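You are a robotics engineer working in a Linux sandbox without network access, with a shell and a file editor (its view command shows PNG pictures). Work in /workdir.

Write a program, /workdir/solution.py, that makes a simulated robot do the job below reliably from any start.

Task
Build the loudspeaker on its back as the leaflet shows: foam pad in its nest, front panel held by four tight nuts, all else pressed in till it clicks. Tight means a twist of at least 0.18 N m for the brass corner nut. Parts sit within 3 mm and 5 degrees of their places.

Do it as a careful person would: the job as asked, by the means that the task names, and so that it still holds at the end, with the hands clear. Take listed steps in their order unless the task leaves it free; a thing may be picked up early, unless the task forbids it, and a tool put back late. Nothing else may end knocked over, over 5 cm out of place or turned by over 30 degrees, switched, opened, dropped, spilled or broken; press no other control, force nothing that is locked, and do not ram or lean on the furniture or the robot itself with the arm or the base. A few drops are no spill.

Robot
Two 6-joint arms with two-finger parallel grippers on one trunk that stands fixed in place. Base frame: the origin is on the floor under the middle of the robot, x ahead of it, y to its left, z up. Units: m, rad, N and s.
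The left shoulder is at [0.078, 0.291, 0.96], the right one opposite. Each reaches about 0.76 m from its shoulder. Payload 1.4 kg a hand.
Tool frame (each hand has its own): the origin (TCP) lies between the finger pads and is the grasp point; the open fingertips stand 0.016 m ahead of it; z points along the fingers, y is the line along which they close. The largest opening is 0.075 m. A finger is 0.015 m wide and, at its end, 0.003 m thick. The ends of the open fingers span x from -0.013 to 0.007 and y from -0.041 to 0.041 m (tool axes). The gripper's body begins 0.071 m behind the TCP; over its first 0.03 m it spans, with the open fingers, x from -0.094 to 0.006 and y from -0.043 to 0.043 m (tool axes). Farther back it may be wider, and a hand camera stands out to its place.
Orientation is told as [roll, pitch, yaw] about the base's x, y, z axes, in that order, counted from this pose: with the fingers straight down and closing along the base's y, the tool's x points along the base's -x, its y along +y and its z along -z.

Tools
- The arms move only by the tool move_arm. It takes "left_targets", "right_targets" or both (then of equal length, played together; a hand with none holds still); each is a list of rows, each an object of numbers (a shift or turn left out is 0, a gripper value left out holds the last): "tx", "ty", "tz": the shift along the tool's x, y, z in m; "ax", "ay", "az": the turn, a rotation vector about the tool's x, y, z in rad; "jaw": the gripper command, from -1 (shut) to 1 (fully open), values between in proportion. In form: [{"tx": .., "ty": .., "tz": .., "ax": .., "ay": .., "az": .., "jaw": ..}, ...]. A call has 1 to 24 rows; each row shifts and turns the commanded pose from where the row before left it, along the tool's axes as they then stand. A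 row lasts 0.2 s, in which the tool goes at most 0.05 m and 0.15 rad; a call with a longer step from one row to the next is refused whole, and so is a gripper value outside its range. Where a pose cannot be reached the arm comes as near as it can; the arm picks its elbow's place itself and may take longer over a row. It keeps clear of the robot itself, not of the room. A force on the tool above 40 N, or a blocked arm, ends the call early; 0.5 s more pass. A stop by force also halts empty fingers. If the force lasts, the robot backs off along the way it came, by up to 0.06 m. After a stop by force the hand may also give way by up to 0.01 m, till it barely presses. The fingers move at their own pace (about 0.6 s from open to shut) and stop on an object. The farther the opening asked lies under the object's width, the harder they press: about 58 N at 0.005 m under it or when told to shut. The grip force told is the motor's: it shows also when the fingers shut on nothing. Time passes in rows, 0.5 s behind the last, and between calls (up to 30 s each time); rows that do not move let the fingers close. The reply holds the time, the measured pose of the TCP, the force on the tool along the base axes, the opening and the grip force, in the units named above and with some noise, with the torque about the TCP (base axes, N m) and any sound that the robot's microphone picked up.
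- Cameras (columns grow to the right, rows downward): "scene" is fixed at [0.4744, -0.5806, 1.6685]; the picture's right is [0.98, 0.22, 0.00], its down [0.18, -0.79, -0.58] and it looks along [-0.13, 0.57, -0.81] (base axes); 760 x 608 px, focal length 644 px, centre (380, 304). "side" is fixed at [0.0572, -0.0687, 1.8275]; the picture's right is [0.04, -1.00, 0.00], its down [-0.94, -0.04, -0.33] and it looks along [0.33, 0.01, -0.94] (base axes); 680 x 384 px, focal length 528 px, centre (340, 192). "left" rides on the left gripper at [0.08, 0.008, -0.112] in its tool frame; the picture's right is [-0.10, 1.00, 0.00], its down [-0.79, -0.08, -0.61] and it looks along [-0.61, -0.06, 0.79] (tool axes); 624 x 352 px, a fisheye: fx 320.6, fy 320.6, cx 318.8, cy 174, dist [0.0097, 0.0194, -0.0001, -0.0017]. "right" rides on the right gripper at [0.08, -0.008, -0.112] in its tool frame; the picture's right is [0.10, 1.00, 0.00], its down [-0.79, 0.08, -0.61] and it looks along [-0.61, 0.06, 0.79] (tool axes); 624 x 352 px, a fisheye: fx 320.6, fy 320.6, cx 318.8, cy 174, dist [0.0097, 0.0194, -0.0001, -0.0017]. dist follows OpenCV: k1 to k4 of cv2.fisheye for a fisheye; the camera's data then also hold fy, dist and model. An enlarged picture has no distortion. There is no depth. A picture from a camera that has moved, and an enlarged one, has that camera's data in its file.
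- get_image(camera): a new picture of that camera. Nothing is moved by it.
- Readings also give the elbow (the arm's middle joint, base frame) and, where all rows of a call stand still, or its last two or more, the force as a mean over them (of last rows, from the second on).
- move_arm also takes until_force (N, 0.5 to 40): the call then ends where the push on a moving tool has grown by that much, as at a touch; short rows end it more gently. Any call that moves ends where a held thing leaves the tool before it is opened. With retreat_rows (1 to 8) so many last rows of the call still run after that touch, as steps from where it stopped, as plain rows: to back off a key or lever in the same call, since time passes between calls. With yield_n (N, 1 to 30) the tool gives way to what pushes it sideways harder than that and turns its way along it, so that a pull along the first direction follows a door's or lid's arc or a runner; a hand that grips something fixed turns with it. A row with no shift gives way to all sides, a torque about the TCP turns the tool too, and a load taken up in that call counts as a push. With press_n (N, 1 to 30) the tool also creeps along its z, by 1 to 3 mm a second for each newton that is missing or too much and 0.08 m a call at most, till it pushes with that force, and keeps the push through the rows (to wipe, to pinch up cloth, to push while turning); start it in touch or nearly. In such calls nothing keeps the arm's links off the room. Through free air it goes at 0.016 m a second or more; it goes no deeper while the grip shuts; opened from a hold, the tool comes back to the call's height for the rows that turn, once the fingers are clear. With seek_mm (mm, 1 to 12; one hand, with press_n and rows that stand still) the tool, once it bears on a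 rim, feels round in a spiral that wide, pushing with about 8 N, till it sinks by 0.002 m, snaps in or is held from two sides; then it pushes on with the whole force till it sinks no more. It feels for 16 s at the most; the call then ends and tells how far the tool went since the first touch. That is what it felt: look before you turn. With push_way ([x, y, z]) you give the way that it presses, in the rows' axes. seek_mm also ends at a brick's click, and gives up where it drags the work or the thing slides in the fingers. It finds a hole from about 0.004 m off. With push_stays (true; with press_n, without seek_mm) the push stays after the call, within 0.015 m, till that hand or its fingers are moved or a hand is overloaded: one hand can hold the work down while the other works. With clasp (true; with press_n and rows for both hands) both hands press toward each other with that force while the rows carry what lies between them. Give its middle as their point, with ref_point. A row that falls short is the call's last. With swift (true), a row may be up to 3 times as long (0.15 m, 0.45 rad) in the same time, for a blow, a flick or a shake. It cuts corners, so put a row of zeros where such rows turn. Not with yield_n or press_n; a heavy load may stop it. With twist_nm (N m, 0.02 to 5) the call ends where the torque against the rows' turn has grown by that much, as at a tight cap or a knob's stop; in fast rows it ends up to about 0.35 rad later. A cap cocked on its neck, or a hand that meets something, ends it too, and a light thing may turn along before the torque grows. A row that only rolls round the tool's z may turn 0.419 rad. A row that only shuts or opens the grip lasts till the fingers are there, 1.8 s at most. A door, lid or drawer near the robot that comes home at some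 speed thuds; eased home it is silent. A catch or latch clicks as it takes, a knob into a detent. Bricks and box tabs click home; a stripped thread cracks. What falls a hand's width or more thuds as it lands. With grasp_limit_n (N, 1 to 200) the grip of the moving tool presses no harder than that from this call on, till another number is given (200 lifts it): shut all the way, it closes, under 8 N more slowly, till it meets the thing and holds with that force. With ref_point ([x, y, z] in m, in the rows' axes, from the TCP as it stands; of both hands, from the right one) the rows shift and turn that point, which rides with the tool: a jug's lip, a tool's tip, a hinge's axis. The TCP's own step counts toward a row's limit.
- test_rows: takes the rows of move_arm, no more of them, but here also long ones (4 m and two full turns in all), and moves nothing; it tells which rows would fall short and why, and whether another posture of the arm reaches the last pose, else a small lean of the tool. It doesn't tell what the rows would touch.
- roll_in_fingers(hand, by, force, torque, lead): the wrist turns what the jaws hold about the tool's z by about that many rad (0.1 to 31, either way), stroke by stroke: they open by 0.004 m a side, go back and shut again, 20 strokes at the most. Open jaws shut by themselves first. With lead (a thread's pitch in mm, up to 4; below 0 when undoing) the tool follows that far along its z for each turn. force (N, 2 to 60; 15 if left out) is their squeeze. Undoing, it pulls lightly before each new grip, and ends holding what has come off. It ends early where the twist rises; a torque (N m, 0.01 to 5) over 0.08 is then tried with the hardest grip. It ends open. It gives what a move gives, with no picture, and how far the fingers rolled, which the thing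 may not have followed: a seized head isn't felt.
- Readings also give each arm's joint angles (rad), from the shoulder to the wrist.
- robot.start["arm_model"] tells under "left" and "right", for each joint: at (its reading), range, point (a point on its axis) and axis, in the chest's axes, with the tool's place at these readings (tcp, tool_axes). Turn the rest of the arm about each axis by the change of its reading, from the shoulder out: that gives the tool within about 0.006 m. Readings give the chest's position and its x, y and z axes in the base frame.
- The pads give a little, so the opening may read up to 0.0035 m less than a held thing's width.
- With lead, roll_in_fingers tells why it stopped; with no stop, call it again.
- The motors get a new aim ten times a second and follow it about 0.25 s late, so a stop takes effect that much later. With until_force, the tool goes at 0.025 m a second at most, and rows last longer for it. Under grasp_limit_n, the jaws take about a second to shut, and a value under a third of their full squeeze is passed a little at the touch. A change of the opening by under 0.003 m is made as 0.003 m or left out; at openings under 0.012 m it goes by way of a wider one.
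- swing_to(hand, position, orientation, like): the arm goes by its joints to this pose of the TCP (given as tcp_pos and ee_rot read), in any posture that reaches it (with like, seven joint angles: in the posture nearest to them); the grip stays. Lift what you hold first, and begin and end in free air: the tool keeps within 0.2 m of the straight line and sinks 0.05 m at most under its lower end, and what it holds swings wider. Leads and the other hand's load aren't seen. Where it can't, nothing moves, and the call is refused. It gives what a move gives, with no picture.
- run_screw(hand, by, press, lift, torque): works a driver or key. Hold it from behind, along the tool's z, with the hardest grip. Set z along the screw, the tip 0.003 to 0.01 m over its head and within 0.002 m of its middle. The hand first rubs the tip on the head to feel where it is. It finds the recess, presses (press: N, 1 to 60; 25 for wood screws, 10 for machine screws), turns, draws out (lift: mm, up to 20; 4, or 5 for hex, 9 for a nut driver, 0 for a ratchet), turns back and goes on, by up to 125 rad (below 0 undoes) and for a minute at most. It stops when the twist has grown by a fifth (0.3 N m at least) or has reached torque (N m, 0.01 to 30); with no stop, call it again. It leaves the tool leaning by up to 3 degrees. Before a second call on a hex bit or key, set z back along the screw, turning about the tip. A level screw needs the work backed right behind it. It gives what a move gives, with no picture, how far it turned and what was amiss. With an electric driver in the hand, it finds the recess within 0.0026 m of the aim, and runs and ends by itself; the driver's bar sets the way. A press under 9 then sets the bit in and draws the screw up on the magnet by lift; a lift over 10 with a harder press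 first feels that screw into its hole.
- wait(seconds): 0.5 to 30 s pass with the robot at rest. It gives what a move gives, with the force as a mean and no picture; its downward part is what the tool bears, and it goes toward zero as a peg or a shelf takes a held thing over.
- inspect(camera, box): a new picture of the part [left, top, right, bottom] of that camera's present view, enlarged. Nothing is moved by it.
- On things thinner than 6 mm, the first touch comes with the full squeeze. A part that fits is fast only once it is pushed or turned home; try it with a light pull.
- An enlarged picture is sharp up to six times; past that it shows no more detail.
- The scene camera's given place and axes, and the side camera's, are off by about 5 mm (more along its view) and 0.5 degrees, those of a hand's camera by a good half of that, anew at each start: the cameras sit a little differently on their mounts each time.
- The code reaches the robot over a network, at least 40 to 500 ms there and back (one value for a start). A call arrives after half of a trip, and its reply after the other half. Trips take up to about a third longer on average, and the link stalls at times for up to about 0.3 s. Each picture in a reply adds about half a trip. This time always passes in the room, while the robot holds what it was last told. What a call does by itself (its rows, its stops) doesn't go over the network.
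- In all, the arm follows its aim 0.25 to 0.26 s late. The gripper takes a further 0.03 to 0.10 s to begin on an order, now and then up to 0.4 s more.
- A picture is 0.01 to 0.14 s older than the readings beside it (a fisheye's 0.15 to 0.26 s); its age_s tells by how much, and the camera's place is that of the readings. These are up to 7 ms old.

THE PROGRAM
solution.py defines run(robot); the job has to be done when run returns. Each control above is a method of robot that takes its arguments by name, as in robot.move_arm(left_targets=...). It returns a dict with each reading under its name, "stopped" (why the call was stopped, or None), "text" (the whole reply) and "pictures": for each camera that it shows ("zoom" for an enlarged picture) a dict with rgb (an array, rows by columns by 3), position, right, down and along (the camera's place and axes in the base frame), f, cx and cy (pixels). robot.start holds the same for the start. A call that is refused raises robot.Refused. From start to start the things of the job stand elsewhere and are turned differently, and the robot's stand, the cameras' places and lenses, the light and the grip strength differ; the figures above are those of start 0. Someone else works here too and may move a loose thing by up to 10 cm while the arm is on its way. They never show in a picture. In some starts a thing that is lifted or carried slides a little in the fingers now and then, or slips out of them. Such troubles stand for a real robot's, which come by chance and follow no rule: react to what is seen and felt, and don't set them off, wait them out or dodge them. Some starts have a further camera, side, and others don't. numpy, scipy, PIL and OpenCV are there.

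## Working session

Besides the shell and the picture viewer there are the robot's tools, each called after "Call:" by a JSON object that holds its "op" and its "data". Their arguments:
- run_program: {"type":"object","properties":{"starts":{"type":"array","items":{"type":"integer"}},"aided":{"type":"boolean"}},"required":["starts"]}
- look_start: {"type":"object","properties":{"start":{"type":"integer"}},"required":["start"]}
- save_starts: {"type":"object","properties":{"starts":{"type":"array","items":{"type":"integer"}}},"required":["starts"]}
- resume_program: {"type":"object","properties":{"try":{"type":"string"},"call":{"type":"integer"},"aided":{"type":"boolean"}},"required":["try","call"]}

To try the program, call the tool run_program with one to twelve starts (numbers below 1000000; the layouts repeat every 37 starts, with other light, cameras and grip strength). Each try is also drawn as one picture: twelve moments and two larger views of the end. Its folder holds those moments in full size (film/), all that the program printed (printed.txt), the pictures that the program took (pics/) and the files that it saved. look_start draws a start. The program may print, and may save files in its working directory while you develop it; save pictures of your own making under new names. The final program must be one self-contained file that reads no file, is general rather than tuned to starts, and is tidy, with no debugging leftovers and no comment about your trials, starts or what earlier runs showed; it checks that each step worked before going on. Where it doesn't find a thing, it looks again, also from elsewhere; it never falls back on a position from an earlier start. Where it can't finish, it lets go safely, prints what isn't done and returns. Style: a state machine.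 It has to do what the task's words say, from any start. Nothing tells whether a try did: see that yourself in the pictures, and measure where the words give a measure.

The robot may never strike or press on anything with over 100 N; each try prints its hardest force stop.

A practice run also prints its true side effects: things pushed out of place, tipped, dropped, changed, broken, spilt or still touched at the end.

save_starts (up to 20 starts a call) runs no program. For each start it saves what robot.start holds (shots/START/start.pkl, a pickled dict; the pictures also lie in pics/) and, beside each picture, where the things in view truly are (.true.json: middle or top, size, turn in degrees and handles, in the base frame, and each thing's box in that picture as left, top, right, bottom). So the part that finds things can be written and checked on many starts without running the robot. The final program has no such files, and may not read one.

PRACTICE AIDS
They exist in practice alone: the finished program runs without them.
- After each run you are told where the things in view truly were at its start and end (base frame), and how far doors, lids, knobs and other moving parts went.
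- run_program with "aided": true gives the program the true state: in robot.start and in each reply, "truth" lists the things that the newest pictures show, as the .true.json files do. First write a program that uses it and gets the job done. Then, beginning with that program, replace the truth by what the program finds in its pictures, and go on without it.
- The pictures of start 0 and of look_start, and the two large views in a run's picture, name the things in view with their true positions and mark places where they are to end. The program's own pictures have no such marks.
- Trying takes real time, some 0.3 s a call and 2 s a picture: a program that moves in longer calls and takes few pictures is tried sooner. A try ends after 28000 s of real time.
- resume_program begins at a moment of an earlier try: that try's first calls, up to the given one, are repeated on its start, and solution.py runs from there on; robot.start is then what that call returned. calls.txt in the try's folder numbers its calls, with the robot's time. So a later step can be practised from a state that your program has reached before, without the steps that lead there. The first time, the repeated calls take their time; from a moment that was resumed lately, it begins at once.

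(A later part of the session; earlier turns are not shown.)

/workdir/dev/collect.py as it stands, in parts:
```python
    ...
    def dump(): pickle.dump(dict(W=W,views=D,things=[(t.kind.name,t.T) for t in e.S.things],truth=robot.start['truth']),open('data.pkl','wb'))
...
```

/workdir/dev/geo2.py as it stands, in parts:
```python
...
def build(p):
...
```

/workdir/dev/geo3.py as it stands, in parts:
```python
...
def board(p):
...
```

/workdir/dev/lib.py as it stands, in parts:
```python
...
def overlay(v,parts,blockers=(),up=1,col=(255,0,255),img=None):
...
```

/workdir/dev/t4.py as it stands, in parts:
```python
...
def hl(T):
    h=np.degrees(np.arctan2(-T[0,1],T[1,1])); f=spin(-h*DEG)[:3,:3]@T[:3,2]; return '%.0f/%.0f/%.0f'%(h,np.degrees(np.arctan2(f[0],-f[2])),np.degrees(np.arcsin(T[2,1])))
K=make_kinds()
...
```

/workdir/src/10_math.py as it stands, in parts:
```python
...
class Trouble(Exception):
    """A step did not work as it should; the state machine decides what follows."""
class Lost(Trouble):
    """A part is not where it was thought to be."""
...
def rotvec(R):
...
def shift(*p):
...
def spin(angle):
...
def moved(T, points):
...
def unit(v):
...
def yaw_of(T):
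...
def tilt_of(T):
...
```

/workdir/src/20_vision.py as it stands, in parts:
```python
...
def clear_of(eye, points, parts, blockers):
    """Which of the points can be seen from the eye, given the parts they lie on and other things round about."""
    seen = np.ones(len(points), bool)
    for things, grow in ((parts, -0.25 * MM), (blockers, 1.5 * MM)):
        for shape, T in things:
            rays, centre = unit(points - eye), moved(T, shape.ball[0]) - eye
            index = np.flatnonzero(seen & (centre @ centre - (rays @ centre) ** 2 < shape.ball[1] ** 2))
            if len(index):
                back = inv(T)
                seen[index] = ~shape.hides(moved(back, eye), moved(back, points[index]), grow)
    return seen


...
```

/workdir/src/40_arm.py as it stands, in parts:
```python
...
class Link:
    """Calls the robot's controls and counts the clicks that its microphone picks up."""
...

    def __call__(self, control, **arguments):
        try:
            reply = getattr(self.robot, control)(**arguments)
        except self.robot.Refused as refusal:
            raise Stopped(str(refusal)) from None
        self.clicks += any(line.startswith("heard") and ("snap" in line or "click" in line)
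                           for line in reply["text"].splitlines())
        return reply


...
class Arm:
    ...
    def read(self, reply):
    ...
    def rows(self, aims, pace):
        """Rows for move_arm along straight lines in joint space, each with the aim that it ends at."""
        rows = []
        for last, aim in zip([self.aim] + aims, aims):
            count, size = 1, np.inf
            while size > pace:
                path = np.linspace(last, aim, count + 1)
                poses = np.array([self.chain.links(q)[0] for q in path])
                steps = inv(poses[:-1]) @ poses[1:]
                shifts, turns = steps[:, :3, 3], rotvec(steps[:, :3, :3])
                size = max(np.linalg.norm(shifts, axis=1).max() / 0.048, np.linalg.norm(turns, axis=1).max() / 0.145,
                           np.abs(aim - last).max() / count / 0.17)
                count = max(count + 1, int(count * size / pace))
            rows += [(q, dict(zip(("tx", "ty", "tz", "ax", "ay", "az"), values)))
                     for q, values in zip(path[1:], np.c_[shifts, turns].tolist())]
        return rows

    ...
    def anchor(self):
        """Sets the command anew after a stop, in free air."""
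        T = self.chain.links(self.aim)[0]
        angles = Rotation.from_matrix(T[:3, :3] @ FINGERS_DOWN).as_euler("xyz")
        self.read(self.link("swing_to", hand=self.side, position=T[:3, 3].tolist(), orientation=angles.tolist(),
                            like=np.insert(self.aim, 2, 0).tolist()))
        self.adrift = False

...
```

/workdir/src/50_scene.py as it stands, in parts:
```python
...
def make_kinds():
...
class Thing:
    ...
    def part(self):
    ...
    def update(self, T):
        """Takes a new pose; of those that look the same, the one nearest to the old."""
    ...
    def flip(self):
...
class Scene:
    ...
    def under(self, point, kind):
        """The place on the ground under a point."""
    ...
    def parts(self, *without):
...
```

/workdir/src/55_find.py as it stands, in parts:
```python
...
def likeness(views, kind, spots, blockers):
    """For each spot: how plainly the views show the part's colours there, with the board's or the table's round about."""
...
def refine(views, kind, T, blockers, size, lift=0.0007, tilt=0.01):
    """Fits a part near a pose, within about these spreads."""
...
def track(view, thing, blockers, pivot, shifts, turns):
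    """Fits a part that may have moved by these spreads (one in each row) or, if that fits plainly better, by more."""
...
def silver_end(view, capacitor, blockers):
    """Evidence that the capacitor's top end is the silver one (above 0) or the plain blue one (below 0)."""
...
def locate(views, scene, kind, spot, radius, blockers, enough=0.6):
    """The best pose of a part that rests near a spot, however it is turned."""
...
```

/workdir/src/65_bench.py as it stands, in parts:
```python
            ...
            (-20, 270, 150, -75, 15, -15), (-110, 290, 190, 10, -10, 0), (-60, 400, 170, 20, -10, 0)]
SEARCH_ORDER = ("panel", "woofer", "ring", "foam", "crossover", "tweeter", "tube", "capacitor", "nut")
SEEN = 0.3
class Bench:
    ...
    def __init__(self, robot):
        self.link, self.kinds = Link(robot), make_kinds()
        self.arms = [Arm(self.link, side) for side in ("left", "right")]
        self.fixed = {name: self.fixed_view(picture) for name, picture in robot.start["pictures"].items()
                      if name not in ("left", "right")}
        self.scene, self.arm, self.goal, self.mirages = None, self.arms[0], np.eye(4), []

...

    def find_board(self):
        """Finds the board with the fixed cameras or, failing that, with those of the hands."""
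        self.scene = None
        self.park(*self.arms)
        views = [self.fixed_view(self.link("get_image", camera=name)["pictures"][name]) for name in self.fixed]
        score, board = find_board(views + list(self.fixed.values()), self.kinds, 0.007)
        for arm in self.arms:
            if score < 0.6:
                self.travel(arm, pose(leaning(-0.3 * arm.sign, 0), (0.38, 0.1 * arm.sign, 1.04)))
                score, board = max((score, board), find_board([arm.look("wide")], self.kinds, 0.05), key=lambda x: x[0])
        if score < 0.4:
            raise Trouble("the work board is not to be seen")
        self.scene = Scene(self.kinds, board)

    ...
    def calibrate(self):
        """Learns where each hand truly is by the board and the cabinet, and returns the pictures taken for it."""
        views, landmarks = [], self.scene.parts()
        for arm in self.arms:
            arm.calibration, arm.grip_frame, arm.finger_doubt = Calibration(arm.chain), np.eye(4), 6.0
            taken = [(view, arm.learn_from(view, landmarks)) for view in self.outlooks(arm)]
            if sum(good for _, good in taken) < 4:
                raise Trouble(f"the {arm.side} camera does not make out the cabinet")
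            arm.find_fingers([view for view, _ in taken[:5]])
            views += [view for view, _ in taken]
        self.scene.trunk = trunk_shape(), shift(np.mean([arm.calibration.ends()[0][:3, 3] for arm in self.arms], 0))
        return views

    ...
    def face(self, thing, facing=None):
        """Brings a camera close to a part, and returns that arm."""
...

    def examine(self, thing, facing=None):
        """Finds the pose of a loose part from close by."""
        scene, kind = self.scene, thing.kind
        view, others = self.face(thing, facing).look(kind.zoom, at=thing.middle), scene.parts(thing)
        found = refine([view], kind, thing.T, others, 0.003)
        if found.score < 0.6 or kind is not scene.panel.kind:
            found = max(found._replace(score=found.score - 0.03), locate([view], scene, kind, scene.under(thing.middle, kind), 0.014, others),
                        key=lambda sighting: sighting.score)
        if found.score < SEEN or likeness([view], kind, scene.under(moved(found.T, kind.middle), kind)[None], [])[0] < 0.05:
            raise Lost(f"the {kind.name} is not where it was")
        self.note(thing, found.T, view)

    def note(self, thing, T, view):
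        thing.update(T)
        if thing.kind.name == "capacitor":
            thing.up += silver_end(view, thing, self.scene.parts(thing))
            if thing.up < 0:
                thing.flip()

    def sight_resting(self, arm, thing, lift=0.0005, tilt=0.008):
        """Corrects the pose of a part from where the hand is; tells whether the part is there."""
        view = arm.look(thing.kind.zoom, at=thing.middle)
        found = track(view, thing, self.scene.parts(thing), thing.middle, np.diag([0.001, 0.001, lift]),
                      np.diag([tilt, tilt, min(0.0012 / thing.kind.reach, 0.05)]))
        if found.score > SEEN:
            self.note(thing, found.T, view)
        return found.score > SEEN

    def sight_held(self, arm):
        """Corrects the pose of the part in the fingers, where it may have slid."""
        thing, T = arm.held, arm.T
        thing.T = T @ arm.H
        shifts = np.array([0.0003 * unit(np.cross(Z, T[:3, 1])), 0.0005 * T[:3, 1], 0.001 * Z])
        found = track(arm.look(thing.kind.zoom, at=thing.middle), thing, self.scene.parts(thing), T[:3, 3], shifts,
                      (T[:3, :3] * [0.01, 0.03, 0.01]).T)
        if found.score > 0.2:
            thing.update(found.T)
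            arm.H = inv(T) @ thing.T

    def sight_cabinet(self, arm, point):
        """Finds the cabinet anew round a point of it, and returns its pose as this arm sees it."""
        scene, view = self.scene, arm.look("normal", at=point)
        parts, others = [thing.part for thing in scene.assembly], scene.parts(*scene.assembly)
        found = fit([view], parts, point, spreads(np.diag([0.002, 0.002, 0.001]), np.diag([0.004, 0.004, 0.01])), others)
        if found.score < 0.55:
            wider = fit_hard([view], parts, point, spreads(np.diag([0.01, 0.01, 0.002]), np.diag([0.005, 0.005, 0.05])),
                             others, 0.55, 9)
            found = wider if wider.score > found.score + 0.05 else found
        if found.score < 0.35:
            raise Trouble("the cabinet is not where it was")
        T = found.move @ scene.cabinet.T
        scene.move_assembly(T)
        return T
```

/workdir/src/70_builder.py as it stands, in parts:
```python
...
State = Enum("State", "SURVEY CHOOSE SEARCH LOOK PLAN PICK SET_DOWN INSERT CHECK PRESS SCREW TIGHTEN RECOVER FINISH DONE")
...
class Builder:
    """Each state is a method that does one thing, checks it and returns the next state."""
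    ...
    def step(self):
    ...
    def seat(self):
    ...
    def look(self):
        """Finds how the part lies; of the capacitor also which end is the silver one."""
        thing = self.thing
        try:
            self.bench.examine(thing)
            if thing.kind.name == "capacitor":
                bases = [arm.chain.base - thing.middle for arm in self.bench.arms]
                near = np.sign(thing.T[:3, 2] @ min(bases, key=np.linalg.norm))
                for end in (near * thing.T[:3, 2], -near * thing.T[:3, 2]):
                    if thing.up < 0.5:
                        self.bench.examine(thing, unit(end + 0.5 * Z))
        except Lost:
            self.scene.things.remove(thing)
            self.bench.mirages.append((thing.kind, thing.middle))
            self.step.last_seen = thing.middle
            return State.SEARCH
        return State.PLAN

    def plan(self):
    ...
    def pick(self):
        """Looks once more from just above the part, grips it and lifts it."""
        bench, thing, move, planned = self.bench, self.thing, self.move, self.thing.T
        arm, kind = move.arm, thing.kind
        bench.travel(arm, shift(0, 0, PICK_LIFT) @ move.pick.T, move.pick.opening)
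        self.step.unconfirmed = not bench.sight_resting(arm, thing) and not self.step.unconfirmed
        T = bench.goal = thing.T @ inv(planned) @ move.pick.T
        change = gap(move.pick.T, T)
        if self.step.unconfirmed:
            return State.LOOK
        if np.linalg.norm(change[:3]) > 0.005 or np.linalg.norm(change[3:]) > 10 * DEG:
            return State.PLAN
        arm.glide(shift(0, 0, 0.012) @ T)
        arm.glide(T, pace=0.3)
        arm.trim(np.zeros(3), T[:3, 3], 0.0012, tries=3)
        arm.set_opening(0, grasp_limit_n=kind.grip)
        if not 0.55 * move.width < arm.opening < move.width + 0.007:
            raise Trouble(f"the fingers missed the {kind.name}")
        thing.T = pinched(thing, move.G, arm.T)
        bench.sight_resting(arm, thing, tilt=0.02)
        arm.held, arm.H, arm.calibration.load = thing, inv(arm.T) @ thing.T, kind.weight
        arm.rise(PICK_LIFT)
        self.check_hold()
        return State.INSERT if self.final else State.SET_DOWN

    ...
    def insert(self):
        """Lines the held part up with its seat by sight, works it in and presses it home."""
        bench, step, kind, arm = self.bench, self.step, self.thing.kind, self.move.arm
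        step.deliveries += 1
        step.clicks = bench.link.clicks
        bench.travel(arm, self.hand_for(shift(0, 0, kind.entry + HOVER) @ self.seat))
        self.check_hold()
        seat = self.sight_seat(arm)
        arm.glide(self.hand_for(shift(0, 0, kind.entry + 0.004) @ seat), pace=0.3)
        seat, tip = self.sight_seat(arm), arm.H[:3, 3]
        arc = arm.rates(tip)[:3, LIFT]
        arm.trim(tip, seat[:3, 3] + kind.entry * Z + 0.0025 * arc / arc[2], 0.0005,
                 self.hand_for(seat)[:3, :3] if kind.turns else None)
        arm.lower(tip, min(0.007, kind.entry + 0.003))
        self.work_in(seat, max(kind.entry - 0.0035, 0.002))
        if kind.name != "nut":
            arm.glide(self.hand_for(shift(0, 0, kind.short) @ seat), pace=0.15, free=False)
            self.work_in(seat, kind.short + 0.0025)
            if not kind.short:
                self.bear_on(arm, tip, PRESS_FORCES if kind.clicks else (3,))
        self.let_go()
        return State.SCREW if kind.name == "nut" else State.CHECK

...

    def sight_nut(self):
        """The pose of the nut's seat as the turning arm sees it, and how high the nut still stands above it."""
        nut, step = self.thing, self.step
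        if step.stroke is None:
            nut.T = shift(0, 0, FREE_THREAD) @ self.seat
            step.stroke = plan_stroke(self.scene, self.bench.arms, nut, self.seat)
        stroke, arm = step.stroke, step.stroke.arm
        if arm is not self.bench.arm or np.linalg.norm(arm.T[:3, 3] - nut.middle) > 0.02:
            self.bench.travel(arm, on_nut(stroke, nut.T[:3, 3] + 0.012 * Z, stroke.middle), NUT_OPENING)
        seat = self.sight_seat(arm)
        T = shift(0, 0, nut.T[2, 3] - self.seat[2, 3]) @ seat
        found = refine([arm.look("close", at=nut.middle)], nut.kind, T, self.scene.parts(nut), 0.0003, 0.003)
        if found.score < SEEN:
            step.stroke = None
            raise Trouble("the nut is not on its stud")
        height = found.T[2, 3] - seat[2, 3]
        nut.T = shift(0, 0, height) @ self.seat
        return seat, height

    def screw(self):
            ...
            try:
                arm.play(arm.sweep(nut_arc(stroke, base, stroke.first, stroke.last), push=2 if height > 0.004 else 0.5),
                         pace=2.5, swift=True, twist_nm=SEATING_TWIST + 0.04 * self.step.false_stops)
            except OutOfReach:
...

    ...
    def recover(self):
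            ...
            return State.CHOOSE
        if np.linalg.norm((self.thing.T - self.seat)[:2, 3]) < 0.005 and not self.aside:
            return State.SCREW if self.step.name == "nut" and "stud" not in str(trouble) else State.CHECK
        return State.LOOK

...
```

```bash
cd /workdir; python3 - <<'EOF'
def sub(path, old, new, count=1):
    s=open(path).read(); assert old in s, (path, old); open(path,'w').write(s.replace(old,new,count))
B='src/70_builder.py'
sub(B,'''        if np.linalg.norm((self.thing.T - self.seat)[:2, 3]) < 0.005 and not self.aside:
            return State.SCREW if self.step.name == "nut" and "stud" not in str(trouble) else State.CHECK
''','''        if np.linalg.norm((self.thing.T - self.seat)[:2, 3]) < 0.005 and not self.aside and not isinstance(trouble, Lost):
            return State.SCREW if self.step.name == "nut" else State.CHECK
''')
sub(B,'raise Trouble("the nut is not on its stud")','raise Lost("the nut is not on its stud")')
sub(B,'''        thing = self.thing
        try:
            self.bench.examine(thing)
            if thing.kind.name == "capacitor":
                bases = [arm.chain.base - thing.middle for arm in self.bench.arms]
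                near = np.sign(thing.T[:3, 2] @ min(bases, key=np.linalg.norm))
                for end in (near * thing.T[:3, 2], -near * thing.T[:3, 2]):
                    if thing.up < 0.5:
                        self.bench.examine(thing, unit(end + 0.5 * Z))
        except Lost:
            self.scene.things.remove(thing)
            self.bench.mirages.append((thing.kind, thing.middle))
            self.step.last_seen = thing.middle
            return State.SEARCH
        return State.PLAN
''','''        bench, thing = self.bench, self.thing
        if not (bench.examine(thing) or bench.examine(thing, unit(Z + np.cross(Z, bench.arm.T[:3, 0])))):
            self.scene.things.remove(thing)
            bench.mirages.append((thing.kind, thing.middle))
            self.step.last_seen = thing.middle
            return State.SEARCH
        if thing.kind.name == "capacitor":
            near = thing.T[:3, 2] * np.sign(thing.T[:3, 2] @ (bench.arm.chain.base - thing.middle))
            for end in (near, -near):
                if thing.up < 0.5:
                    bench.examine(thing, unit(end + 0.5 * Z))
        return State.PLAN
''')
N='src/65_bench.py'
s=open(N).read(); a=s.index('    def examine'); b=s.index('    def note')
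s=s[:a]+'''    def examine(self, thing, facing=None):
        """Finds the pose of a loose part from close by; tells whether the part is there."""
        scene, kind = self.scene, thing.kind
        view, others = self.face(thing, facing).look(kind.zoom, at=thing.middle), scene.parts(thing)
        found = refine([view], kind, thing.T, others, 0.003)
        if found.score < 0.6 or thing is not scene.panel:
            anew = locate([view], scene, kind, scene.under(thing.middle, kind), 0.014, others)
            found = anew if anew.score > found.score - 0.03 else found
        colour = likeness([view], kind, scene.under(moved(found.T, kind.middle), kind)[None], [])[0]
        return self.note(thing, found._replace(score=found.score * (colour > 0.05)), view)

    def note(self, thing, found, view):
        if found.score > SEEN:
            thing.update(found.T)
            if thing.kind.name == "capacitor":
                thing.up += silver_end(view, thing, self.scene.parts(thing))
            if thing.up < 0:
                thing.flip()
        return found.score > SEEN

'''+s[s.index('    def sight_resting'):]
s=s.replace('''        if found.score > SEEN:
            self.note(thing, found.T, view)
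        return found.score > SEEN
''','''        return self.note(thing, found, view)
''')
open(N,'w').write(s)
EOF
cat > build.py <<'EOF'
import glob
text = "".join(open(f).read() for f in sorted(glob.glob("/workdir/src/*.py")))
open("/workdir/solution.py", "w").write(text)
print(len(text.splitlines()), "lines")
EOF
cat > dev/harness.py <<'EOF'
"""dev wrapper: logs, overlays, checkpoints."""
import lib, traceback, os, io, resource
from lib import *
G=type('G',(),{})(); G.calls=0; G.time=0; G.truth=[]; G.n=0; G.b=None; G.f=None; G.notes=[]; G.cab=None; G.depth=0
def log(*a):
    if G.f is None: G.f=open('log.txt','a')
    print(*a,file=G.f,flush=True)
def mm(v): return '['+' '.join('%.1f'%(x*1000) for x in v)+']'
def hl(T):
    h=np.degrees(np.arctan2(-T[0,1],T[1,1])); f=spin(-h*DEG)[:3,:3]@T[:3,2]; return '%.0f/%.0f/%.0f'%(h,np.degrees(np.arctan2(f[0],-f[2])),np.degrees(np.arcsin(T[2,1])))
def wrapm(cls,name):
    def deco(fn):
        old=getattr(cls,name); setattr(cls,name,lambda *a,**k: fn(old,*a,**k))
    return deco
def save(view,parts,tag,blockers=()):
    G.n+=1; cv2.imwrite('my%03d_%s.jpg'%(G.n,tag),overlay(view,parts,blockers)[...,::-1],[cv2.IMWRITE_JPEG_QUALITY,80])
    pickle.dump(dict(png=cv2.imencode('.jpg',view.rgb,[cv2.IMWRITE_JPEG_QUALITY,97])[1],free=cv2.imencode('.png',view.free)[1],f=view.f,centre=view.centre,T=view.T,things=[(t.kind.name,t.T,t.seated) for t in G.b.scene.things],board=G.b.scene.board,index=G.b.scene.things.index(G.b.thing) if G.b.thing in G.b.scene.things else -1,truth=G.truth),open('v%03d.pkl'%G.n,'wb'))
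    return '#%d'%G.n
LONG={'foam':'pad','crossover':'crossover board'}
def true_of(thing):
    """truth of the thing, relative to the estimate (both relative to the cabinet)"""
    S=G.b.scene; c=[t for t in G.truth if t['name'].endswith(LONG.get(thing.kind.name,thing.kind.name))]
    if not c or G.cab is None: return ''
    off=S.board[:3,3]-np.r_[G.cab0[:2],.7705]
    t=min(c,key=lambda t:np.linalg.norm(t['centre']+off-thing.middle))
    return 'true-est %s yaw %s tilt %s'%(mm(t['centre']+off-thing.middle),t['yaw'],t['tilt'])+' rel.cab %s'%mm(np.array(t['centre'])-np.r_[G.cab['centre'][:2],.7705])
@wrapm(Link,'__call__')
def _(old,self,control,**k):
    r=old(self,control,**k); G.calls+=1; G.time=r.get('time',G.time)
    if r.get('pictures') and 'truth' in r:
        G.truth=r['truth']; G.cab=([t for t in G.truth if 'cabinet' in t['name']] or [G.cab])[0]
    extra=[l for l in r['text'].split('\n') if not l.startswith(('left','right','chest','time'))] if control in('move_arm','swing_to','wait') else []
    if extra: log('      !',G.calls,' | '.join(extra)[:260])
    return r
@wrapm(Arm,'look')
def _(old,self,*a,**k):
    G.view=old(self,*a,**k); return G.view
@wrapm(Arm,'learn_from')
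def _(old,self,view,marks):
    T=view.T; ok=old(self,view,marks); log('   cal',self.side,ok,mm(gap(T,view.T))); return ok
@wrapm(Arm,'find_fingers')
def _(old,self,views):
    ok=old(self,views); log('   fingers',self.side,ok,mm(gap(np.eye(4),self.grip_frame))); return ok
@wrapm(Arm,'trim')
def _(old,self,point,goal,within,R=None,**k):
    c=G.calls; e=moved(self.T,point)-goal; old(self,point,goal,within,R,**k); log('   trim',hl(self.T),mm(e),'->',mm(moved(self.T,point)-goal),G.calls-c,'calls')
def rel(arm,point): return mm(moved(arm.T,point)-G.seat[:3,3])
@wrapm(Arm,'lower')
def _(old,self,point,depth): old(self,point,depth); log('   lower',rel(self,point))
@wrapm(Arm,'rub')
def _(old,self,point,move,angle,force):
    p=rel(self,point); old(self,point,move,angle,force); log('   rub',p,mm(move[:2]),'->',rel(self,point),'Fz',self.force[2])
@wrapm(Arm,'push')
def _(old,self,point,force): old(self,point,force); log('   push',force,rel(self,point),self.force)
@wrapm(Arm,'set_opening')
def _(old,self,o,**k): old(self,o,**k); log('   jaw %.0f -> %.1f'%(o*1000,self.opening*1000))
@wrapm(Arm,'play')
def _(old,self,*a,**k):
    try: old(self,*a,**k)
    finally:
        if 'twist_nm' in k or 'then' in k: log('   %s'%('turn %.2f'%k['twist_nm'] if 'twist_nm' in k else 'back'),hl(self.T),rel(self,np.array([0,0,.011])),'w %.1f'%(self.opening*1000),'F',self.force,'Mz',self.torque[2],'lag',mm(self.aim-self.q))
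def wrapf(name):
    def deco(fn):
        old=getattr(lib,name); setattr(lib,name,lambda *a,**k: fn(old,*a,**k))
    return deco
@wrapf('fit')
def _(old,*a,**k): G.fit=old(*a,**k); return G.fit
@wrapf('find_board')
def _(old,*a): r=old(*a); log('   board %.2f'%r[0],None if r[1] is None else (r[1][:3,3]*1000,np.degrees(yaw_of(r[1])))); return r
@wrapf('search')
def _(old,views,scene,kind,*a):
    r=old(views,scene,kind,*a); log('   search',kind.name,len(views),*['%.2f%s'%(s,mm(moved(inv(scene.board)@T,kind.middle))) for T,s in r[:6]]); return r
@wrapf('likeness')
def _(old,*a): G.colour=old(*a); return G.colour
@wrapf('silver_end')
def _(old,*a): r=old(*a); log('   silver %.2f'%r); return r
@wrapf('track')
def _(old,view,thing,blockers,*a):
    r=old(view,thing,blockers,*a); G.track=r; return r
@wrapf('refine')
def _(old,*a,**k): G.refine=old(*a,**k); return G.refine
@wrapm(Bench,'note')
def _(old,self,thing,found,view):
    T=thing.T@shift(thing.kind.middle); ok=old(self,thing,found,view); d=gap(T,thing.T@shift(thing.kind.middle))
    log('   see',thing.kind.name,self.arm.side[0],hl(self.arm.T),'%.2f'%found.score,'col %.2f'%G.colour[0],'moved',mm(d[:3]),'%.1fdeg'%np.degrees(np.linalg.norm(d[3:])),'tilt %.0f'%np.degrees(tilt_of(thing.T)),true_of(thing),save(view,[(thing.kind.shape,found.T)],thing.kind.name,self.scene.parts(thing))); return ok
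@wrapm(Bench,'sight_held')
def _(old,self,arm):
    H=arm.H@shift(arm.held.kind.middle); old(self,arm); log('   held %.2f'%G.track.score,mm(gap(H,arm.H@shift(arm.held.kind.middle))),'w %.1f'%(arm.opening*1000),true_of(arm.held),save(G.view,[arm.held.part],'held'))
@wrapm(Bench,'sight_cabinet')
def _(old,self,arm,point):
    T0=self.scene.cabinet.T; parts=[t.part for t in self.scene.assembly]
    try: T=old(self,arm,point)
    except Trouble: log('   cabinet FAILED %.2f'%G.fit.score,save(G.view,parts,'cabfail')); raise
    m=T@inv(T0); log('   cabinet %.2f/%d'%(G.fit.score,G.fit.count),mm(moved(m,point)-point),mm(rotvec(m[:3,:3])),'total',mm(gap(self.scene.board,T)[[0,1,5]]),save(G.view,[(s,m@P) for s,P in parts],'cab',self.scene.parts(*self.scene.assembly))); return T
@wrapm(Builder,'sight_seat')
def _(old,self,arm): G.seat=old(self,arm); return G.seat
@wrapm(Builder,'sight_nut')
def _(old,self):
    new=self.step.stroke is None
    try: seat,h=old(self)
    except Lost: log('   nut FAILED %.2f'%G.refine.score,save(G.view,[self.thing.part],'nutfail')); raise
    k=self.step.stroke
    if new: log('   stroke',k.arm.side,np.degrees(k[1:]).round())
    log('   nut %.2f height %.1f'%(G.refine.score,h*1000),true_of(self.thing),save(G.view,[(self.thing.kind.shape,G.refine.T)],'nut')); return seat,h
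@wrapm(Builder,'work_in')
def _(old,self,seat,height):
    old(self,seat,height); log('   in',rel(self.move.arm,self.move.arm.H[:3,3]))
@wrapm(Builder,'plan')
def _(old,self):
    s=old(self); m=self.move
    if s is State.PICK: log('   plan',self.thing.kind.name,m.arm.side,'%.1f'%m.cost,'final' if self.final else 'relay to '+mm((inv(self.scene.board)@m.place.T)[:3,3]),hl(m.pick.T),hl(m.place.T),'G',mm(m.G[:3,3]),'open',mm([m.pick.opening,m.place.opening]))
    else: log('   plan failed',self.trouble); G.notes.append(self.step.name+':noway')
    return s
class Out(pickle.Pickler):
    def persistent_id(s,o):
        if o is G.b.bench.link: return 'link'
        if o is G.b.bench.fixed: return 'fixed'
        if o is G.b.bench.kinds: return 'kinds'
        if isinstance(o,Kind): return o.name
def checkpoint(state):
    if not os.path.exists('fixed.pkl'): pickle.dump(G.b.bench.fixed,open('fixed.pkl','wb'))
    t,G.b.trouble=G.b.trouble,G.b.trouble if isinstance(G.b.trouble,Trouble) else None
    Out(open('ck%04d.pkl'%G.calls,'wb')).dump(dict(b=G.b,state=state.name,calls=G.calls,time=G.time,clicks=G.b.bench.link.clicks,cab0=G.cab0,cab=G.cab,n=G.n)); G.b.trouble=t
def restore(path,robot):
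    link=Link(robot) if robot else None; kinds=make_kinds(); u=pickle.Unpickler(open(path,'rb'))
    known=dict(kinds,link=link,kinds=kinds,fixed=pickle.load(open(os.path.dirname(path)+'/fixed.pkl','rb'))); u.persistent_load=known.get
    d=u.load(); G.b=d['b']; G.calls=d['calls']; G.time=d['time']; G.cab0=d['cab0']; G.cab=d['cab']; G.n=d['n']; G.seat=G.b.seat if G.b.steps and G.b.scene else np.eye(4); G.colour=[0]
    if link: link.clicks=d['clicks']
    return State[d['state']]
@wrapm(Builder,'enter')
def _(old,self,state):
    if G.stop(self,state): G.stop=lambda *a:False; state=State.FINISH
    log('%s %s call %d t %.0f cpu %.0f'%(state.name,self.step.name if self.steps else '',G.calls,G.time,time.process_time())); checkpoint(state)
    if state is State.SEARCH: G.notes.append(self.step.name+':search')
    try: return old(self,state)
    except Exception as e:
        log('   TROUBLE',repr(e) if isinstance(e,Trouble) else traceback.format_exc()); G.notes.append('%s:%s:%s'%(self.step.name if self.steps else '',state.name,type(e).__name__)); raise
lib.print=log
def main(robot,skip=(),stop=lambda b,s:False,resume=None,keep=None):
    G.stop=stop
    if robot.start['time']>0:
        path=[p for p in glob.glob(resume) if abs(pickle_time(p)-robot.start['time'])<.02][0] if '*' in resume else resume
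        state=restore(path,robot); log('RESUMED',path)
    else:
        G.b=Builder(robot); state=State.SURVEY; G.cab=([t for t in robot.start.get('truth',[]) if 'cabinet' in t['name']] or [None])[0]; G.cab0=G.cab and G.cab['centre']; G.colour=[0]
    if skip:
        @wrapm(Builder,'choose')
        def _(old,self):
            while self.steps and self.step.name in skip: self.steps.pop(0)
            return old(self)
    G.b.run(state)
    print('left:',[s.name for s in G.b.steps],'t %.0f cpu %.0f mem %.0f'%(G.time,time.process_time(),resource.getrusage(0).ru_maxrss/1024),*G.notes[:12])
EOF
cat > solution.py <<'EOF'
import sys; sys.path.insert(0,'/workdir/dev')
import harness
def run(robot): harness.main(robot, skip=('nut',))
EOF
cd dev; python3 -c "import harness" && python3 -m pyflakes --version 2>&1 | head -1
```

```text
python3.13: No module named pyflakes
```

```bash
cd /workdir; python3 - <<'EOF'
s=open('dev/harness.py').read()
s=s.replace("type(e).__name__)); raise","type(e).__name__))\n        if not isinstance(e,Trouble) or len(G.notes)>G.limit: G.stop=lambda *a:True\n        raise")
s=s.replace("def main(robot,skip=(),stop=lambda b,s:False,resume=None,keep=None):\n    G.stop=stop","def main(robot,skip=(),stop=lambda b,s:False,resume=None,limit=6):\n    G.stop=stop; G.limit=limit")
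s=s.replace("""        path=[p for p in glob.glob(resume) if abs(pickle_time(p)-robot.start['time'])<.02][0] if '*' in resume else resume
""","""        path=[l.split()[1] for f in glob.glob('/workdir/runs/%s*/index.txt'%resume) for l in open(f) if abs(float(l.split()[0])-robot.start['time'])<.011][-1]
""")
s=s.replace("    Out(open(","    open('index.txt','a').write('%.3f %s/ck%04d.pkl\\n'%(G.time,os.getcwd(),G.calls))\n    Out(open(")
open('dev/harness.py','w').write(s)
EOF
```

```text
(no output)
```

Call:
{"op": "run_program", "data": {"starts": [2,3], "aided": true}}

```text
start 2: the program ran to its end; ended at 45 s after 27 calls; force stops 0; side effects: none; picture: runs/025_start2/film.png
truly, at the start (base frame, m): yellow foam pad middle [0.533, 0.358, 0.784], turned 113.0 degrees; cream front panel middle [0.476, 0.222, 0.789], turned -90.0 degrees; green crossover board middle [0.328, 0.375, 0.785], turned 123.0 degrees; blue capacitor middle [0.45, 0.416, 0.779], turned -21.0 degrees; brass corner nut middle [0.371, -0.086, 0.776], turned -90.0 degrees; brass corner nut middle [0.371, -0.144, 0.776], turned -90.0 degrees; brass corner nut middle [0.371, -0.202, 0.776], turned -90.0 degrees; brass corner nut middle [0.371, -0.26, 0.776], turned -90.0 degrees; woofer middle [0.556, -0.116, 0.803], turned -90.0 degrees; silver trim ring middle [0.556, -0.256, 0.775], turned -90.0 degrees; tweeter middle [0.411, -0.111, 0.786], turned -163.0 degrees; grey port tube middle [0.398, -0.329, 0.783], turned -10.0 degrees; grey port tube middle [0.452, -0.324, 0.785], turned -117.0 degrees; speaker cabinet middle [0.476, 0.044, 0.823], turned -90.0 degrees; speaker work board middle [0.476, 0.044, 0.773], turned -90.0 degrees
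truly, at the end (base frame, m): yellow foam pad middle [0.533, 0.358, 0.784], turned 113.0 degrees; cream front panel middle [0.476, 0.222, 0.789], turned -90.0 degrees; green crossover board middle [0.328, 0.375, 0.785], turned 123.0 degrees; blue capacitor middle [0.45, 0.416, 0.779], turned -21.0 degrees; brass corner nut middle [0.371, -0.086, 0.776], turned -90.0 degrees; brass corner nut middle [0.371, -0.144, 0.776], turned -90.0 degrees; brass corner nut middle [0.371, -0.202, 0.776], turned -90.0 degrees; brass corner nut middle [0.371, -0.26, 0.776], turned -90.0 degrees; woofer middle [0.556, -0.116, 0.803], turned -90.0 degrees; silver trim ring middle [0.556, -0.256, 0.775], turned -90.0 degrees; tweeter middle [0.411, -0.111, 0.786], turned -163.0 degrees; grey port tube middle [0.398, -0.329, 0.783], turned -10.0 degrees; grey port tube middle [0.452, -0.324, 0.785], turned -117.0 degrees
truly, parts that move: lighter trigger slides from 0 (shut) to 3 (open) mm: -0 at the start, -0 to -0 on the way, -0 at the end
left: ['crossover', 'capacitor', 'foam', 'panel', 'nut', 'nut', 'nut', 'nut', 'tube', 'tube', 'tweeter', 'woofer', 'ring'] t 45 cpu 4 mem 185 crossover:SURVEY:ValueError

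start 3: the program ran to its end; ended at 42 s after 27 calls; force stops 0; side effects: none; picture: runs/025_start3/film.png
truly, at the start (base frame, m): yellow foam pad middle [0.451, 0.319, 0.784], turned -90.0 degrees; cream front panel middle [0.376, 0.172, 0.789], turned -90.0 degrees; green crossover board middle [0.351, 0.365, 0.785], turned -125.0 degrees; blue capacitor middle [0.235, 0.19, 0.779], turned -96.0 degrees; brass corner nut middle [0.273, -0.112, 0.776], turned 5.0 degrees; brass corner nut middle [0.274, -0.177, 0.776], turned 151.0 degrees; brass corner nut middle [0.271, -0.252, 0.776], turned -90.0 degrees; brass corner nut middle [0.271, -0.31, 0.776], turned -90.0 degrees; woofer middle [0.456, -0.166, 0.803], turned -90.0 degrees; silver trim ring middle [0.456, -0.306, 0.775], turned -90.0 degrees; tweeter middle [0.338, -0.112, 0.786], turned 138.0 degrees; grey port tube middle [0.32, -0.359, 0.785], turned 28.0 degrees; grey port tube middle [0.296, -0.23, 0.785], turned 166.0 degrees; speaker cabinet middle [0.376, -0.006, 0.823], turned -90.0 degrees; speaker work board middle [0.376, -0.006, 0.773], turned -90.0 degrees; loudspeaker leaflet middle [0.632, -0.095, 0.893], turned -91.0 degrees
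truly, at the end (base frame, m): yellow foam pad middle [0.451, 0.319, 0.784], turned -90.0 degrees; cream front panel middle [0.376, 0.172, 0.789], turned -90.0 degrees; green crossover board middle [0.351, 0.365, 0.785], turned -125.0 degrees; blue capacitor middle [0.235, 0.19, 0.779], turned -96.0 degrees; brass corner nut middle [0.273, -0.112, 0.776], turned 5.0 degrees; brass corner nut middle [0.274, -0.177, 0.776], turned 151.0 degrees; brass corner nut middle [0.271, -0.252, 0.776], turned -90.0 degrees; brass corner nut middle [0.271, -0.31, 0.776], turned -90.0 degrees; woofer middle [0.456, -0.166, 0.803], turned -90.0 degrees; silver trim ring middle [0.456, -0.306, 0.775], turned -90.0 degrees; tweeter middle [0.338, -0.112, 0.786], turned 138.0 degrees; grey port tube middle [0.32, -0.359, 0.785], turned 28.0 degrees; grey port tube middle [0.296, -0.23, 0.785], turned 166.0 degrees; lighter trigger middle [0.516, 0.655, 0.788], slid to -0.0 (shut 0.0, open 0.003); candle lighter middle [0.513, 0.641, 0.772], turned -100.0 degrees; coffee pot middle [0.57, -0.413, 0.805], turned 90.0 degrees
truly, parts that move: lighter trigger slides from 0 (shut) to 3 (open) mm: -0 at the start, -0 to -0 on the way, -0 at the end
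left: ['crossover', 'capacitor', 'foam', 'panel', 'nut', 'nut', 'nut', 'nut', 'tube', 'tube', 'tweeter', 'woofer', 'ring'] t 42 cpu 4 mem 181 crossover:SURVEY:ValueError
```

```bash
cd /workdir; cat runs/025_start2/log.txt | cut -c1-200; grep -A30 TROUBLE runs/025_start3/log.txt | tail -8
```

```text
SURVEY crossover call 0 t 0 cpu 0
   board 0.79 (array([471.55,  48.37, 778.09]), np.float64(-0.27750892386718196))
   cal left True [0.7 7.9 9.7 14.7 2.6 -14.9]
   cal left True [1.3 -0.1 0.7 -0.2 0.6 -3.1]
   cal left True [-0.4 -1.4 -0.1 2.3 2.5 -2.6]
   cal left True [-0.1 0.1 0.2 3.0 -0.4 -3.1]
   cal left True [3.7 -2.3 0.9 -5.2 3.8 -1.7]
   cal left True [0.3 0.2 0.8 3.3 0.4 4.5]
   cal left True [-1.0 0.8 -0.0 2.0 2.0 2.0]
   cal left True [-2.6 -1.0 1.8 0.7 17.6 0.2]
   cal left True [1.1 -0.5 0.4 -0.9 -0.8 1.2]
   cal left True [-0.4 -0.2 -0.3 8.2 -4.6 3.3]
   TROUBLE Traceback (most recent call last):
  File "/workdir/dev/harness.py", line 136, in _
    try: return old(self,state)
                ~~~^^^^^^^^^^^^
  File "/workdir/src/70_builder.py", line 58, in enter
    return getattr(self, state.name.lower())()
           ~~~~~~~~~~~~~~~~~~~~~~~~~~~~~~~~~^^
  File "/workdir/src/70_builder.py", line 63, in survey
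    views = self.bench.calibrate()
  File "/workdir/src/65_bench.py", line 94, in calibrate
    arm.find_fingers([view for view, _ in taken[:5]])
    ~~~~~~~~~~~~~~~~^^^^^^^^^^^^^^^^^^^^^^^^^^^^^^^^^
  File "/workdir/dev/harness.py", line 13, in <lambda>
    old=getattr(cls,name); setattr(cls,name,lambda *a,**k: fn(old,*a,**k))
                                                           ~~^^^^^^^^^^^^
  File "/workdir/dev/harness.py", line 43, in _
    ok=old(self,views); log('   fingers',self.side,ok,mm(gap(np.eye(4),self.grip_frame))); return ok
  File "/workdir/src/40_arm.py", line 404, in find_fingers
    found = fit_hard(views, [(finger_shape(), np.eye(4))], np.zeros(3), spreads(np.eye(3) * 0.004, np.eye(3) * 0.003))
  File "/workdir/src/20_vision.py", line 296, in fit_hard
    best = fit(views, parts, pivot, twists, blockers)
  File "/workdir/dev/harness.py", line 64, in <lambda>
    old=getattr(lib,name); setattr(lib,name,lambda *a,**k: fn(old,*a,**k))
                                                           ~~^^^^^^^^^^^^
  File "/workdir/dev/harness.py", line 67, in _
    def _(old,*a,**k): G.fit=old(*a,**k); return G.fit
                             ~~~^^^^^^^^
  File "/workdir/src/20_vision.py", line 271, in fit
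    seen = [outline_in(view, now, blockers, centre) for view in views]
            ~~~~~~~~~~^^^^^^^^^^^^^^^^^^^^^^^^^^^^^
  File "/workdir/src/20_vision.py", line 200, in outline_in
    seen = unhidden(view, points, parts, blockers)
  File "/workdir/src/20_vision.py", line 186, in unhidden
    seen[seen] = clear_of(view.eye, points[seen], parts, blockers)
                 ~~~~~~~~^^^^^^^^^^^^^^^^^^^^^^^^^^^^^^^^^^^^^^^^^
  File "/workdir/src/20_vision.py", line 176, in clear_of
    rays, centre = unit(points - eye), moved(T, shape.ball[0]) - eye
                                                ^^^^^^^^^^
    val = self.func(instance)
  File "/workdir/src/20_vision.py", line 63, in ball
    corners = self.corners()
  File "/workdir/src/20_vision.py", line 58, in corners
    return np.vstack([corners for corners, _ in self.hulls()])
           ~~~~~~~~~^^^^^^^^^^^^^^^^^^^^^^^^^^^^^^^^^^^^^^^^^^
    return _nx.concatenate(arrs, 0, dtype=dtype, casting=casting)
           ~~~~~~~~~~~~~~~^^^^^^^^^^^^^^^^^^^^^^^^^^^^^^^^^^^^^^^
ValueError: need at least one array to concatenate

FINISH crossover call 26 t 42 cpu 4
Not done: crossover, capacitor, foam, panel, nut, nut, nut, nut, tube, tube, tweeter, woofer, ring (need at least one array to concatenate)
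                                                           ~~^^^^^^^^^^^^
  File "/workdir/dev/harness.py", line 67, in _
    def _(old,*a,**k): G.fit=old(*a,**k); return G.fit
                             ~~~^^^^^^^^
  File "/workdir/src/20_vision.py", line 271, in fit
    seen = [outline_in(view, now, blockers, centre) for view in views]
            ~~~~~~~~~~^^^^^^^^^^^^^^^^^^^^^^^^^^^^^
  File "/workdir/src/20_vision.py", line 200, in outline_in
```

```bash
cd /workdir; python3 - <<'EOF'
def sub(path, old, new, count=1):
    s=open(path).read(); assert old in s, (path, old); open(path,'w').write(s.replace(old,new,count))
sub('src/20_vision.py','''        for shape, T in things:
            rays''','''        for shape, T in [part for part in things if part[0].solids]:
            rays''')
sub('dev/harness.py',"else traceback.format_exc())","else ' / '.join('%s:%d'%(f.name,f.lineno) for f in traceback.extract_tb(e.__traceback__) if 'harness' not in f.filename)+' '+repr(e))")
EOF
cat > dev/names.py <<'EOF'
"""undefined-name check on the concatenated source"""
import ast,glob,builtins,symtable
text="".join(open(f).read() for f in sorted(glob.glob("/workdir/src/*.py")))
top=symtable.symtable(text,'s','exec'); defined={s.get_name() for s in top.get_symbols() if s.is_assigned() or s.is_imported() or s.is_namespace()}|set(dir(builtins))
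used=set()
def walk(t):
    for s in t.get_symbols():
        if s.is_referenced() and (s.is_global() or t is top):
            used.add(s.get_name())
            if s.get_name() not in defined: print('undefined',s.get_name(),'in',t.get_name())
        if t is not top and t.get_type()=='function' and s.is_local() and not s.is_referenced() and s.get_name() not in('_','self') and not any(s.get_name() in c.get_identifiers() for c in t.get_children()): print('unused local',s.get_name(),'in',t.get_name())
    for c in t.get_children(): walk(c)
walk(top); print('unused:',sorted(defined-used-set(dir(builtins))))
tree=ast.parse(text); attrs={n.attr for n in ast.walk(tree) if isinstance(n,ast.Attribute) and isinstance(n.ctx,ast.Load)}
print('unused methods:',[f.name for c in ast.walk(tree) if isinstance(c,ast.ClassDef) for f in c.body if isinstance(f,ast.FunctionDef) and f.name not in attrs and not f.name.startswith('__')])
print('long lines:',[i+1 for i,l in enumerate(text.splitlines()) if len(l)>130])
EOF
python3 dev/names.py
```

```text
unused local x in hides
unused local y in hides
unused local view in outlines
unused local spacing in outlines
unused local along in edges_across
unused local .0 in genexpr
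unused local blockers in fit
unused local now in fit
unused local .0 in genexpr
unused local .0 in genexpr
unused local .0 in genexpr
unused local .0 in genexpr
unused local opening in hand_hulls
unused local spare in hand_hulls
unused local side in hand_hulls
unused local opening in hand_points
unused local ys in hand_points
unused local .0 in genexpr
unused local middles in weight
unused local weights in weight
unused local .0 in genexpr
unused local cube in hulls
unused local way in glide
unused local push in sweep
unused local height in rise
unused local headings in pinches
unused local leans in pinches
unused local .0 in genexpr
unused local .0 in genexpr
unused local name in loose
unused local without in parts
unused local strength in edge_field
unused local angle in edge_field
unused local .0 in genexpr
unused local .0 in genexpr
unused local field in find_board
unused local colours in likeness
unused local lying in rests
unused local .0 in genexpr
unused local spot in locate
unused local fields in locate
unused local .0 in genexpr
unused local blockers in best_views
unused local points in best_views
unused local .0 in genexpr
unused local .0 in genexpr
unused local .0 in genexpr
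unused local level in route
unused local .0 in genexpr
unused local q in genexpr
unused local far in viewpoint
unused local R in viewpoint
unused local scene in restings
unused local relief in restings
unused local poses in restings
unused local T in table
unused local up in table
unused local relief in table
unused local .0 in genexpr
unused local R in plan_press
unused local relief in plan_press
unused local .0 in genexpr
unused local landmarks in calibrate
unused local .0 in genexpr
unused local .0 in genexpr
unused local .0 in genexpr
unused local .0 in genexpr
unused local grip in tighten
unused local .0 in genexpr
unused: ['maximum_filter', 'run']
unused methods: ['ray', 'survey', 'choose', 'search', 'plan', 'check', 'screw', 'tighten', 'recover', 'finish']
long lines: []
```

Call:
{"op": "run_program", "data": {"starts": [2,3], "aided": true}}

```text
start 2: the program ran to its end; ended at 736 s after 419 calls; force stops 0; side effects: none; picture: runs/026_start2/film.png
truly, at the start (base frame, m): yellow foam pad middle [0.533, 0.358, 0.784], turned 113.0 degrees; cream front panel middle [0.476, 0.222, 0.789], turned -90.0 degrees; green crossover board middle [0.328, 0.375, 0.785], turned 123.0 degrees; blue capacitor middle [0.45, 0.416, 0.779], turned -21.0 degrees; brass corner nut middle [0.371, -0.086, 0.776], turned -90.0 degrees; brass corner nut middle [0.371, -0.144, 0.776], turned -90.0 degrees; brass corner nut middle [0.371, -0.202, 0.776], turned -90.0 degrees; brass corner nut middle [0.371, -0.26, 0.776], turned -90.0 degrees; woofer middle [0.556, -0.116, 0.803], turned -90.0 degrees; silver trim ring middle [0.556, -0.256, 0.775], turned -90.0 degrees; tweeter middle [0.411, -0.111, 0.786], turned -163.0 degrees; grey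 port tube middle [0.398, -0.329, 0.783], turned -10.0 degrees; grey port tube middle [0.452, -0.324, 0.785], turned -117.0 degrees; speaker cabinet middle [0.476, 0.044, 0.823], turned -90.0 degrees; speaker work board middle [0.476, 0.044, 0.773], turned -90.0 degrees
truly, at the end (base frame, m): yellow foam pad middle [0.429, 0.044, 0.794], turned 90.0 degrees; cream front panel middle [0.476, 0.046, 0.86], turned -90.0 degrees; green crossover board middle [0.528, 0.046, 0.795], turned -90.0 degrees; blue capacitor middle [0.528, 0.027, 0.801], turned 110.0 degrees; brass corner nut middle [0.371, -0.086, 0.776], turned -90.0 degrees; brass corner nut middle [0.371, -0.144, 0.776], turned -90.0 degrees; brass corner nut middle [0.371, -0.202, 0.776], turned -90.0 degrees; brass corner nut middle [0.371, -0.26, 0.776], turned -90.0 degrees; woofer middle [0.556, -0.116, 0.803], turned -90.0 degrees; silver trim ring middle [0.556, -0.256, 0.775], turned -90.0 degrees; tweeter middle [0.411, -0.111, 0.786], turned -163.0 degrees; grey port tube middle [0.398, -0.329, 0.783], turned -10.0 degrees; grey port tube middle [0.448, -0.321, 0.784], turned 168.0 degrees
truly, parts that move: lighter trigger slides from 0 (shut) to 3 (open) mm: -0 at the start, -0 to -0 on the way, -0 at the end
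left: ['panel', 'nut', 'nut', 'nut', 'nut', 'tube', 'tube', 'tweeter', 'woofer', 'ring'] t 736 cpu 61 mem 254 foam:search foam:noway foam:noway foam:search panel:PRESS:Trouble panel:PRESS:Trouble panel:PRESS:Trouble

start 3: the program ran to its end; ended at 798 s after 486 calls; force stops 0; side effects: none; picture: runs/026_start3/film.png
truly, at the start (base frame, m): yellow foam pad middle [0.451, 0.319, 0.784], turned -90.0 degrees; cream front panel middle [0.376, 0.172, 0.789], turned -90.0 degrees; green crossover board middle [0.351, 0.365, 0.785], turned -125.0 degrees; blue capacitor middle [0.235, 0.19, 0.779], turned -96.0 degrees; brass corner nut middle [0.273, -0.112, 0.776], turned 5.0 degrees; brass corner nut middle [0.274, -0.177, 0.776], turned 151.0 degrees; brass corner nut middle [0.271, -0.252, 0.776], turned -90.0 degrees; brass corner nut middle [0.271, -0.31, 0.776], turned -90.0 degrees; woofer middle [0.456, -0.166, 0.803], turned -90.0 degrees; silver trim ring middle [0.456, -0.306, 0.775], turned -90.0 degrees; tweeter middle [0.338, -0.112, 0.786], turned 138.0 degrees; grey port tube middle [0.32, -0.359, 0.785], turned 28.0 degrees; grey port tube middle [0.296, -0.23, 0.785], turned 166.0 degrees; speaker cabinet middle [0.376, -0.006, 0.823], turned -90.0 degrees; speaker work board middle [0.376, -0.006, 0.773], turned -90.0 degrees; loudspeaker leaflet middle [0.632, -0.095, 0.893], turned -91.0 degrees
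truly, at the end (base frame, m): yellow foam pad middle [0.451, 0.319, 0.784], turned -90.0 degrees; cream front panel middle [0.376, 0.172, 0.789], turned -90.0 degrees; green crossover board middle [0.428, -0.006, 0.795], turned -90.0 degrees; blue capacitor middle [0.411, 0.452, 0.776], turned 153.0 degrees; brass corner nut middle [0.273, -0.112, 0.776], turned 5.0 degrees; brass corner nut middle [0.274, -0.177, 0.776], turned 151.0 degrees; brass corner nut middle [0.271, -0.252, 0.776], turned -90.0 degrees; brass corner nut middle [0.271, -0.31, 0.776], turned -90.0 degrees; woofer middle [0.456, -0.166, 0.803], turned -90.0 degrees; silver trim ring middle [0.456, -0.306, 0.775], turned -90.0 degrees; tweeter middle [0.338, -0.112, 0.786], turned 138.0 degrees; grey port tube middle [0.317, -0.355, 0.784], turned 107.0 degrees; grey port tube middle [0.298, -0.225, 0.784], turned 87.0 degrees; lighter trigger middle [0.516, 0.655, 0.788], slid to -0.0 (shut 0.0, open 0.003); coffee pot middle [0.57, -0.413, 0.805], turned 90.0 degrees; candle lighter middle [0.513, 0.641, 0.772], turned -100.0 degrees
truly, parts that move: lighter trigger slides from 0 (shut) to 3 (open) mm: -0 at the start, -0 to -0 on the way, -0 at the end
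left: ['capacitor', 'foam', 'panel', 'nut', 'nut', 'nut', 'nut', 'tube', 'tube', 'tweeter', 'woofer', 'ring'] t 798 cpu 75 mem 238 capacitor:search capacitor:PICK:Stopped capacitor:search capacitor:search capacitor:INSERT:Trouble capacitor:INSERT:Trouble capacitor:INSERT:Trouble
```

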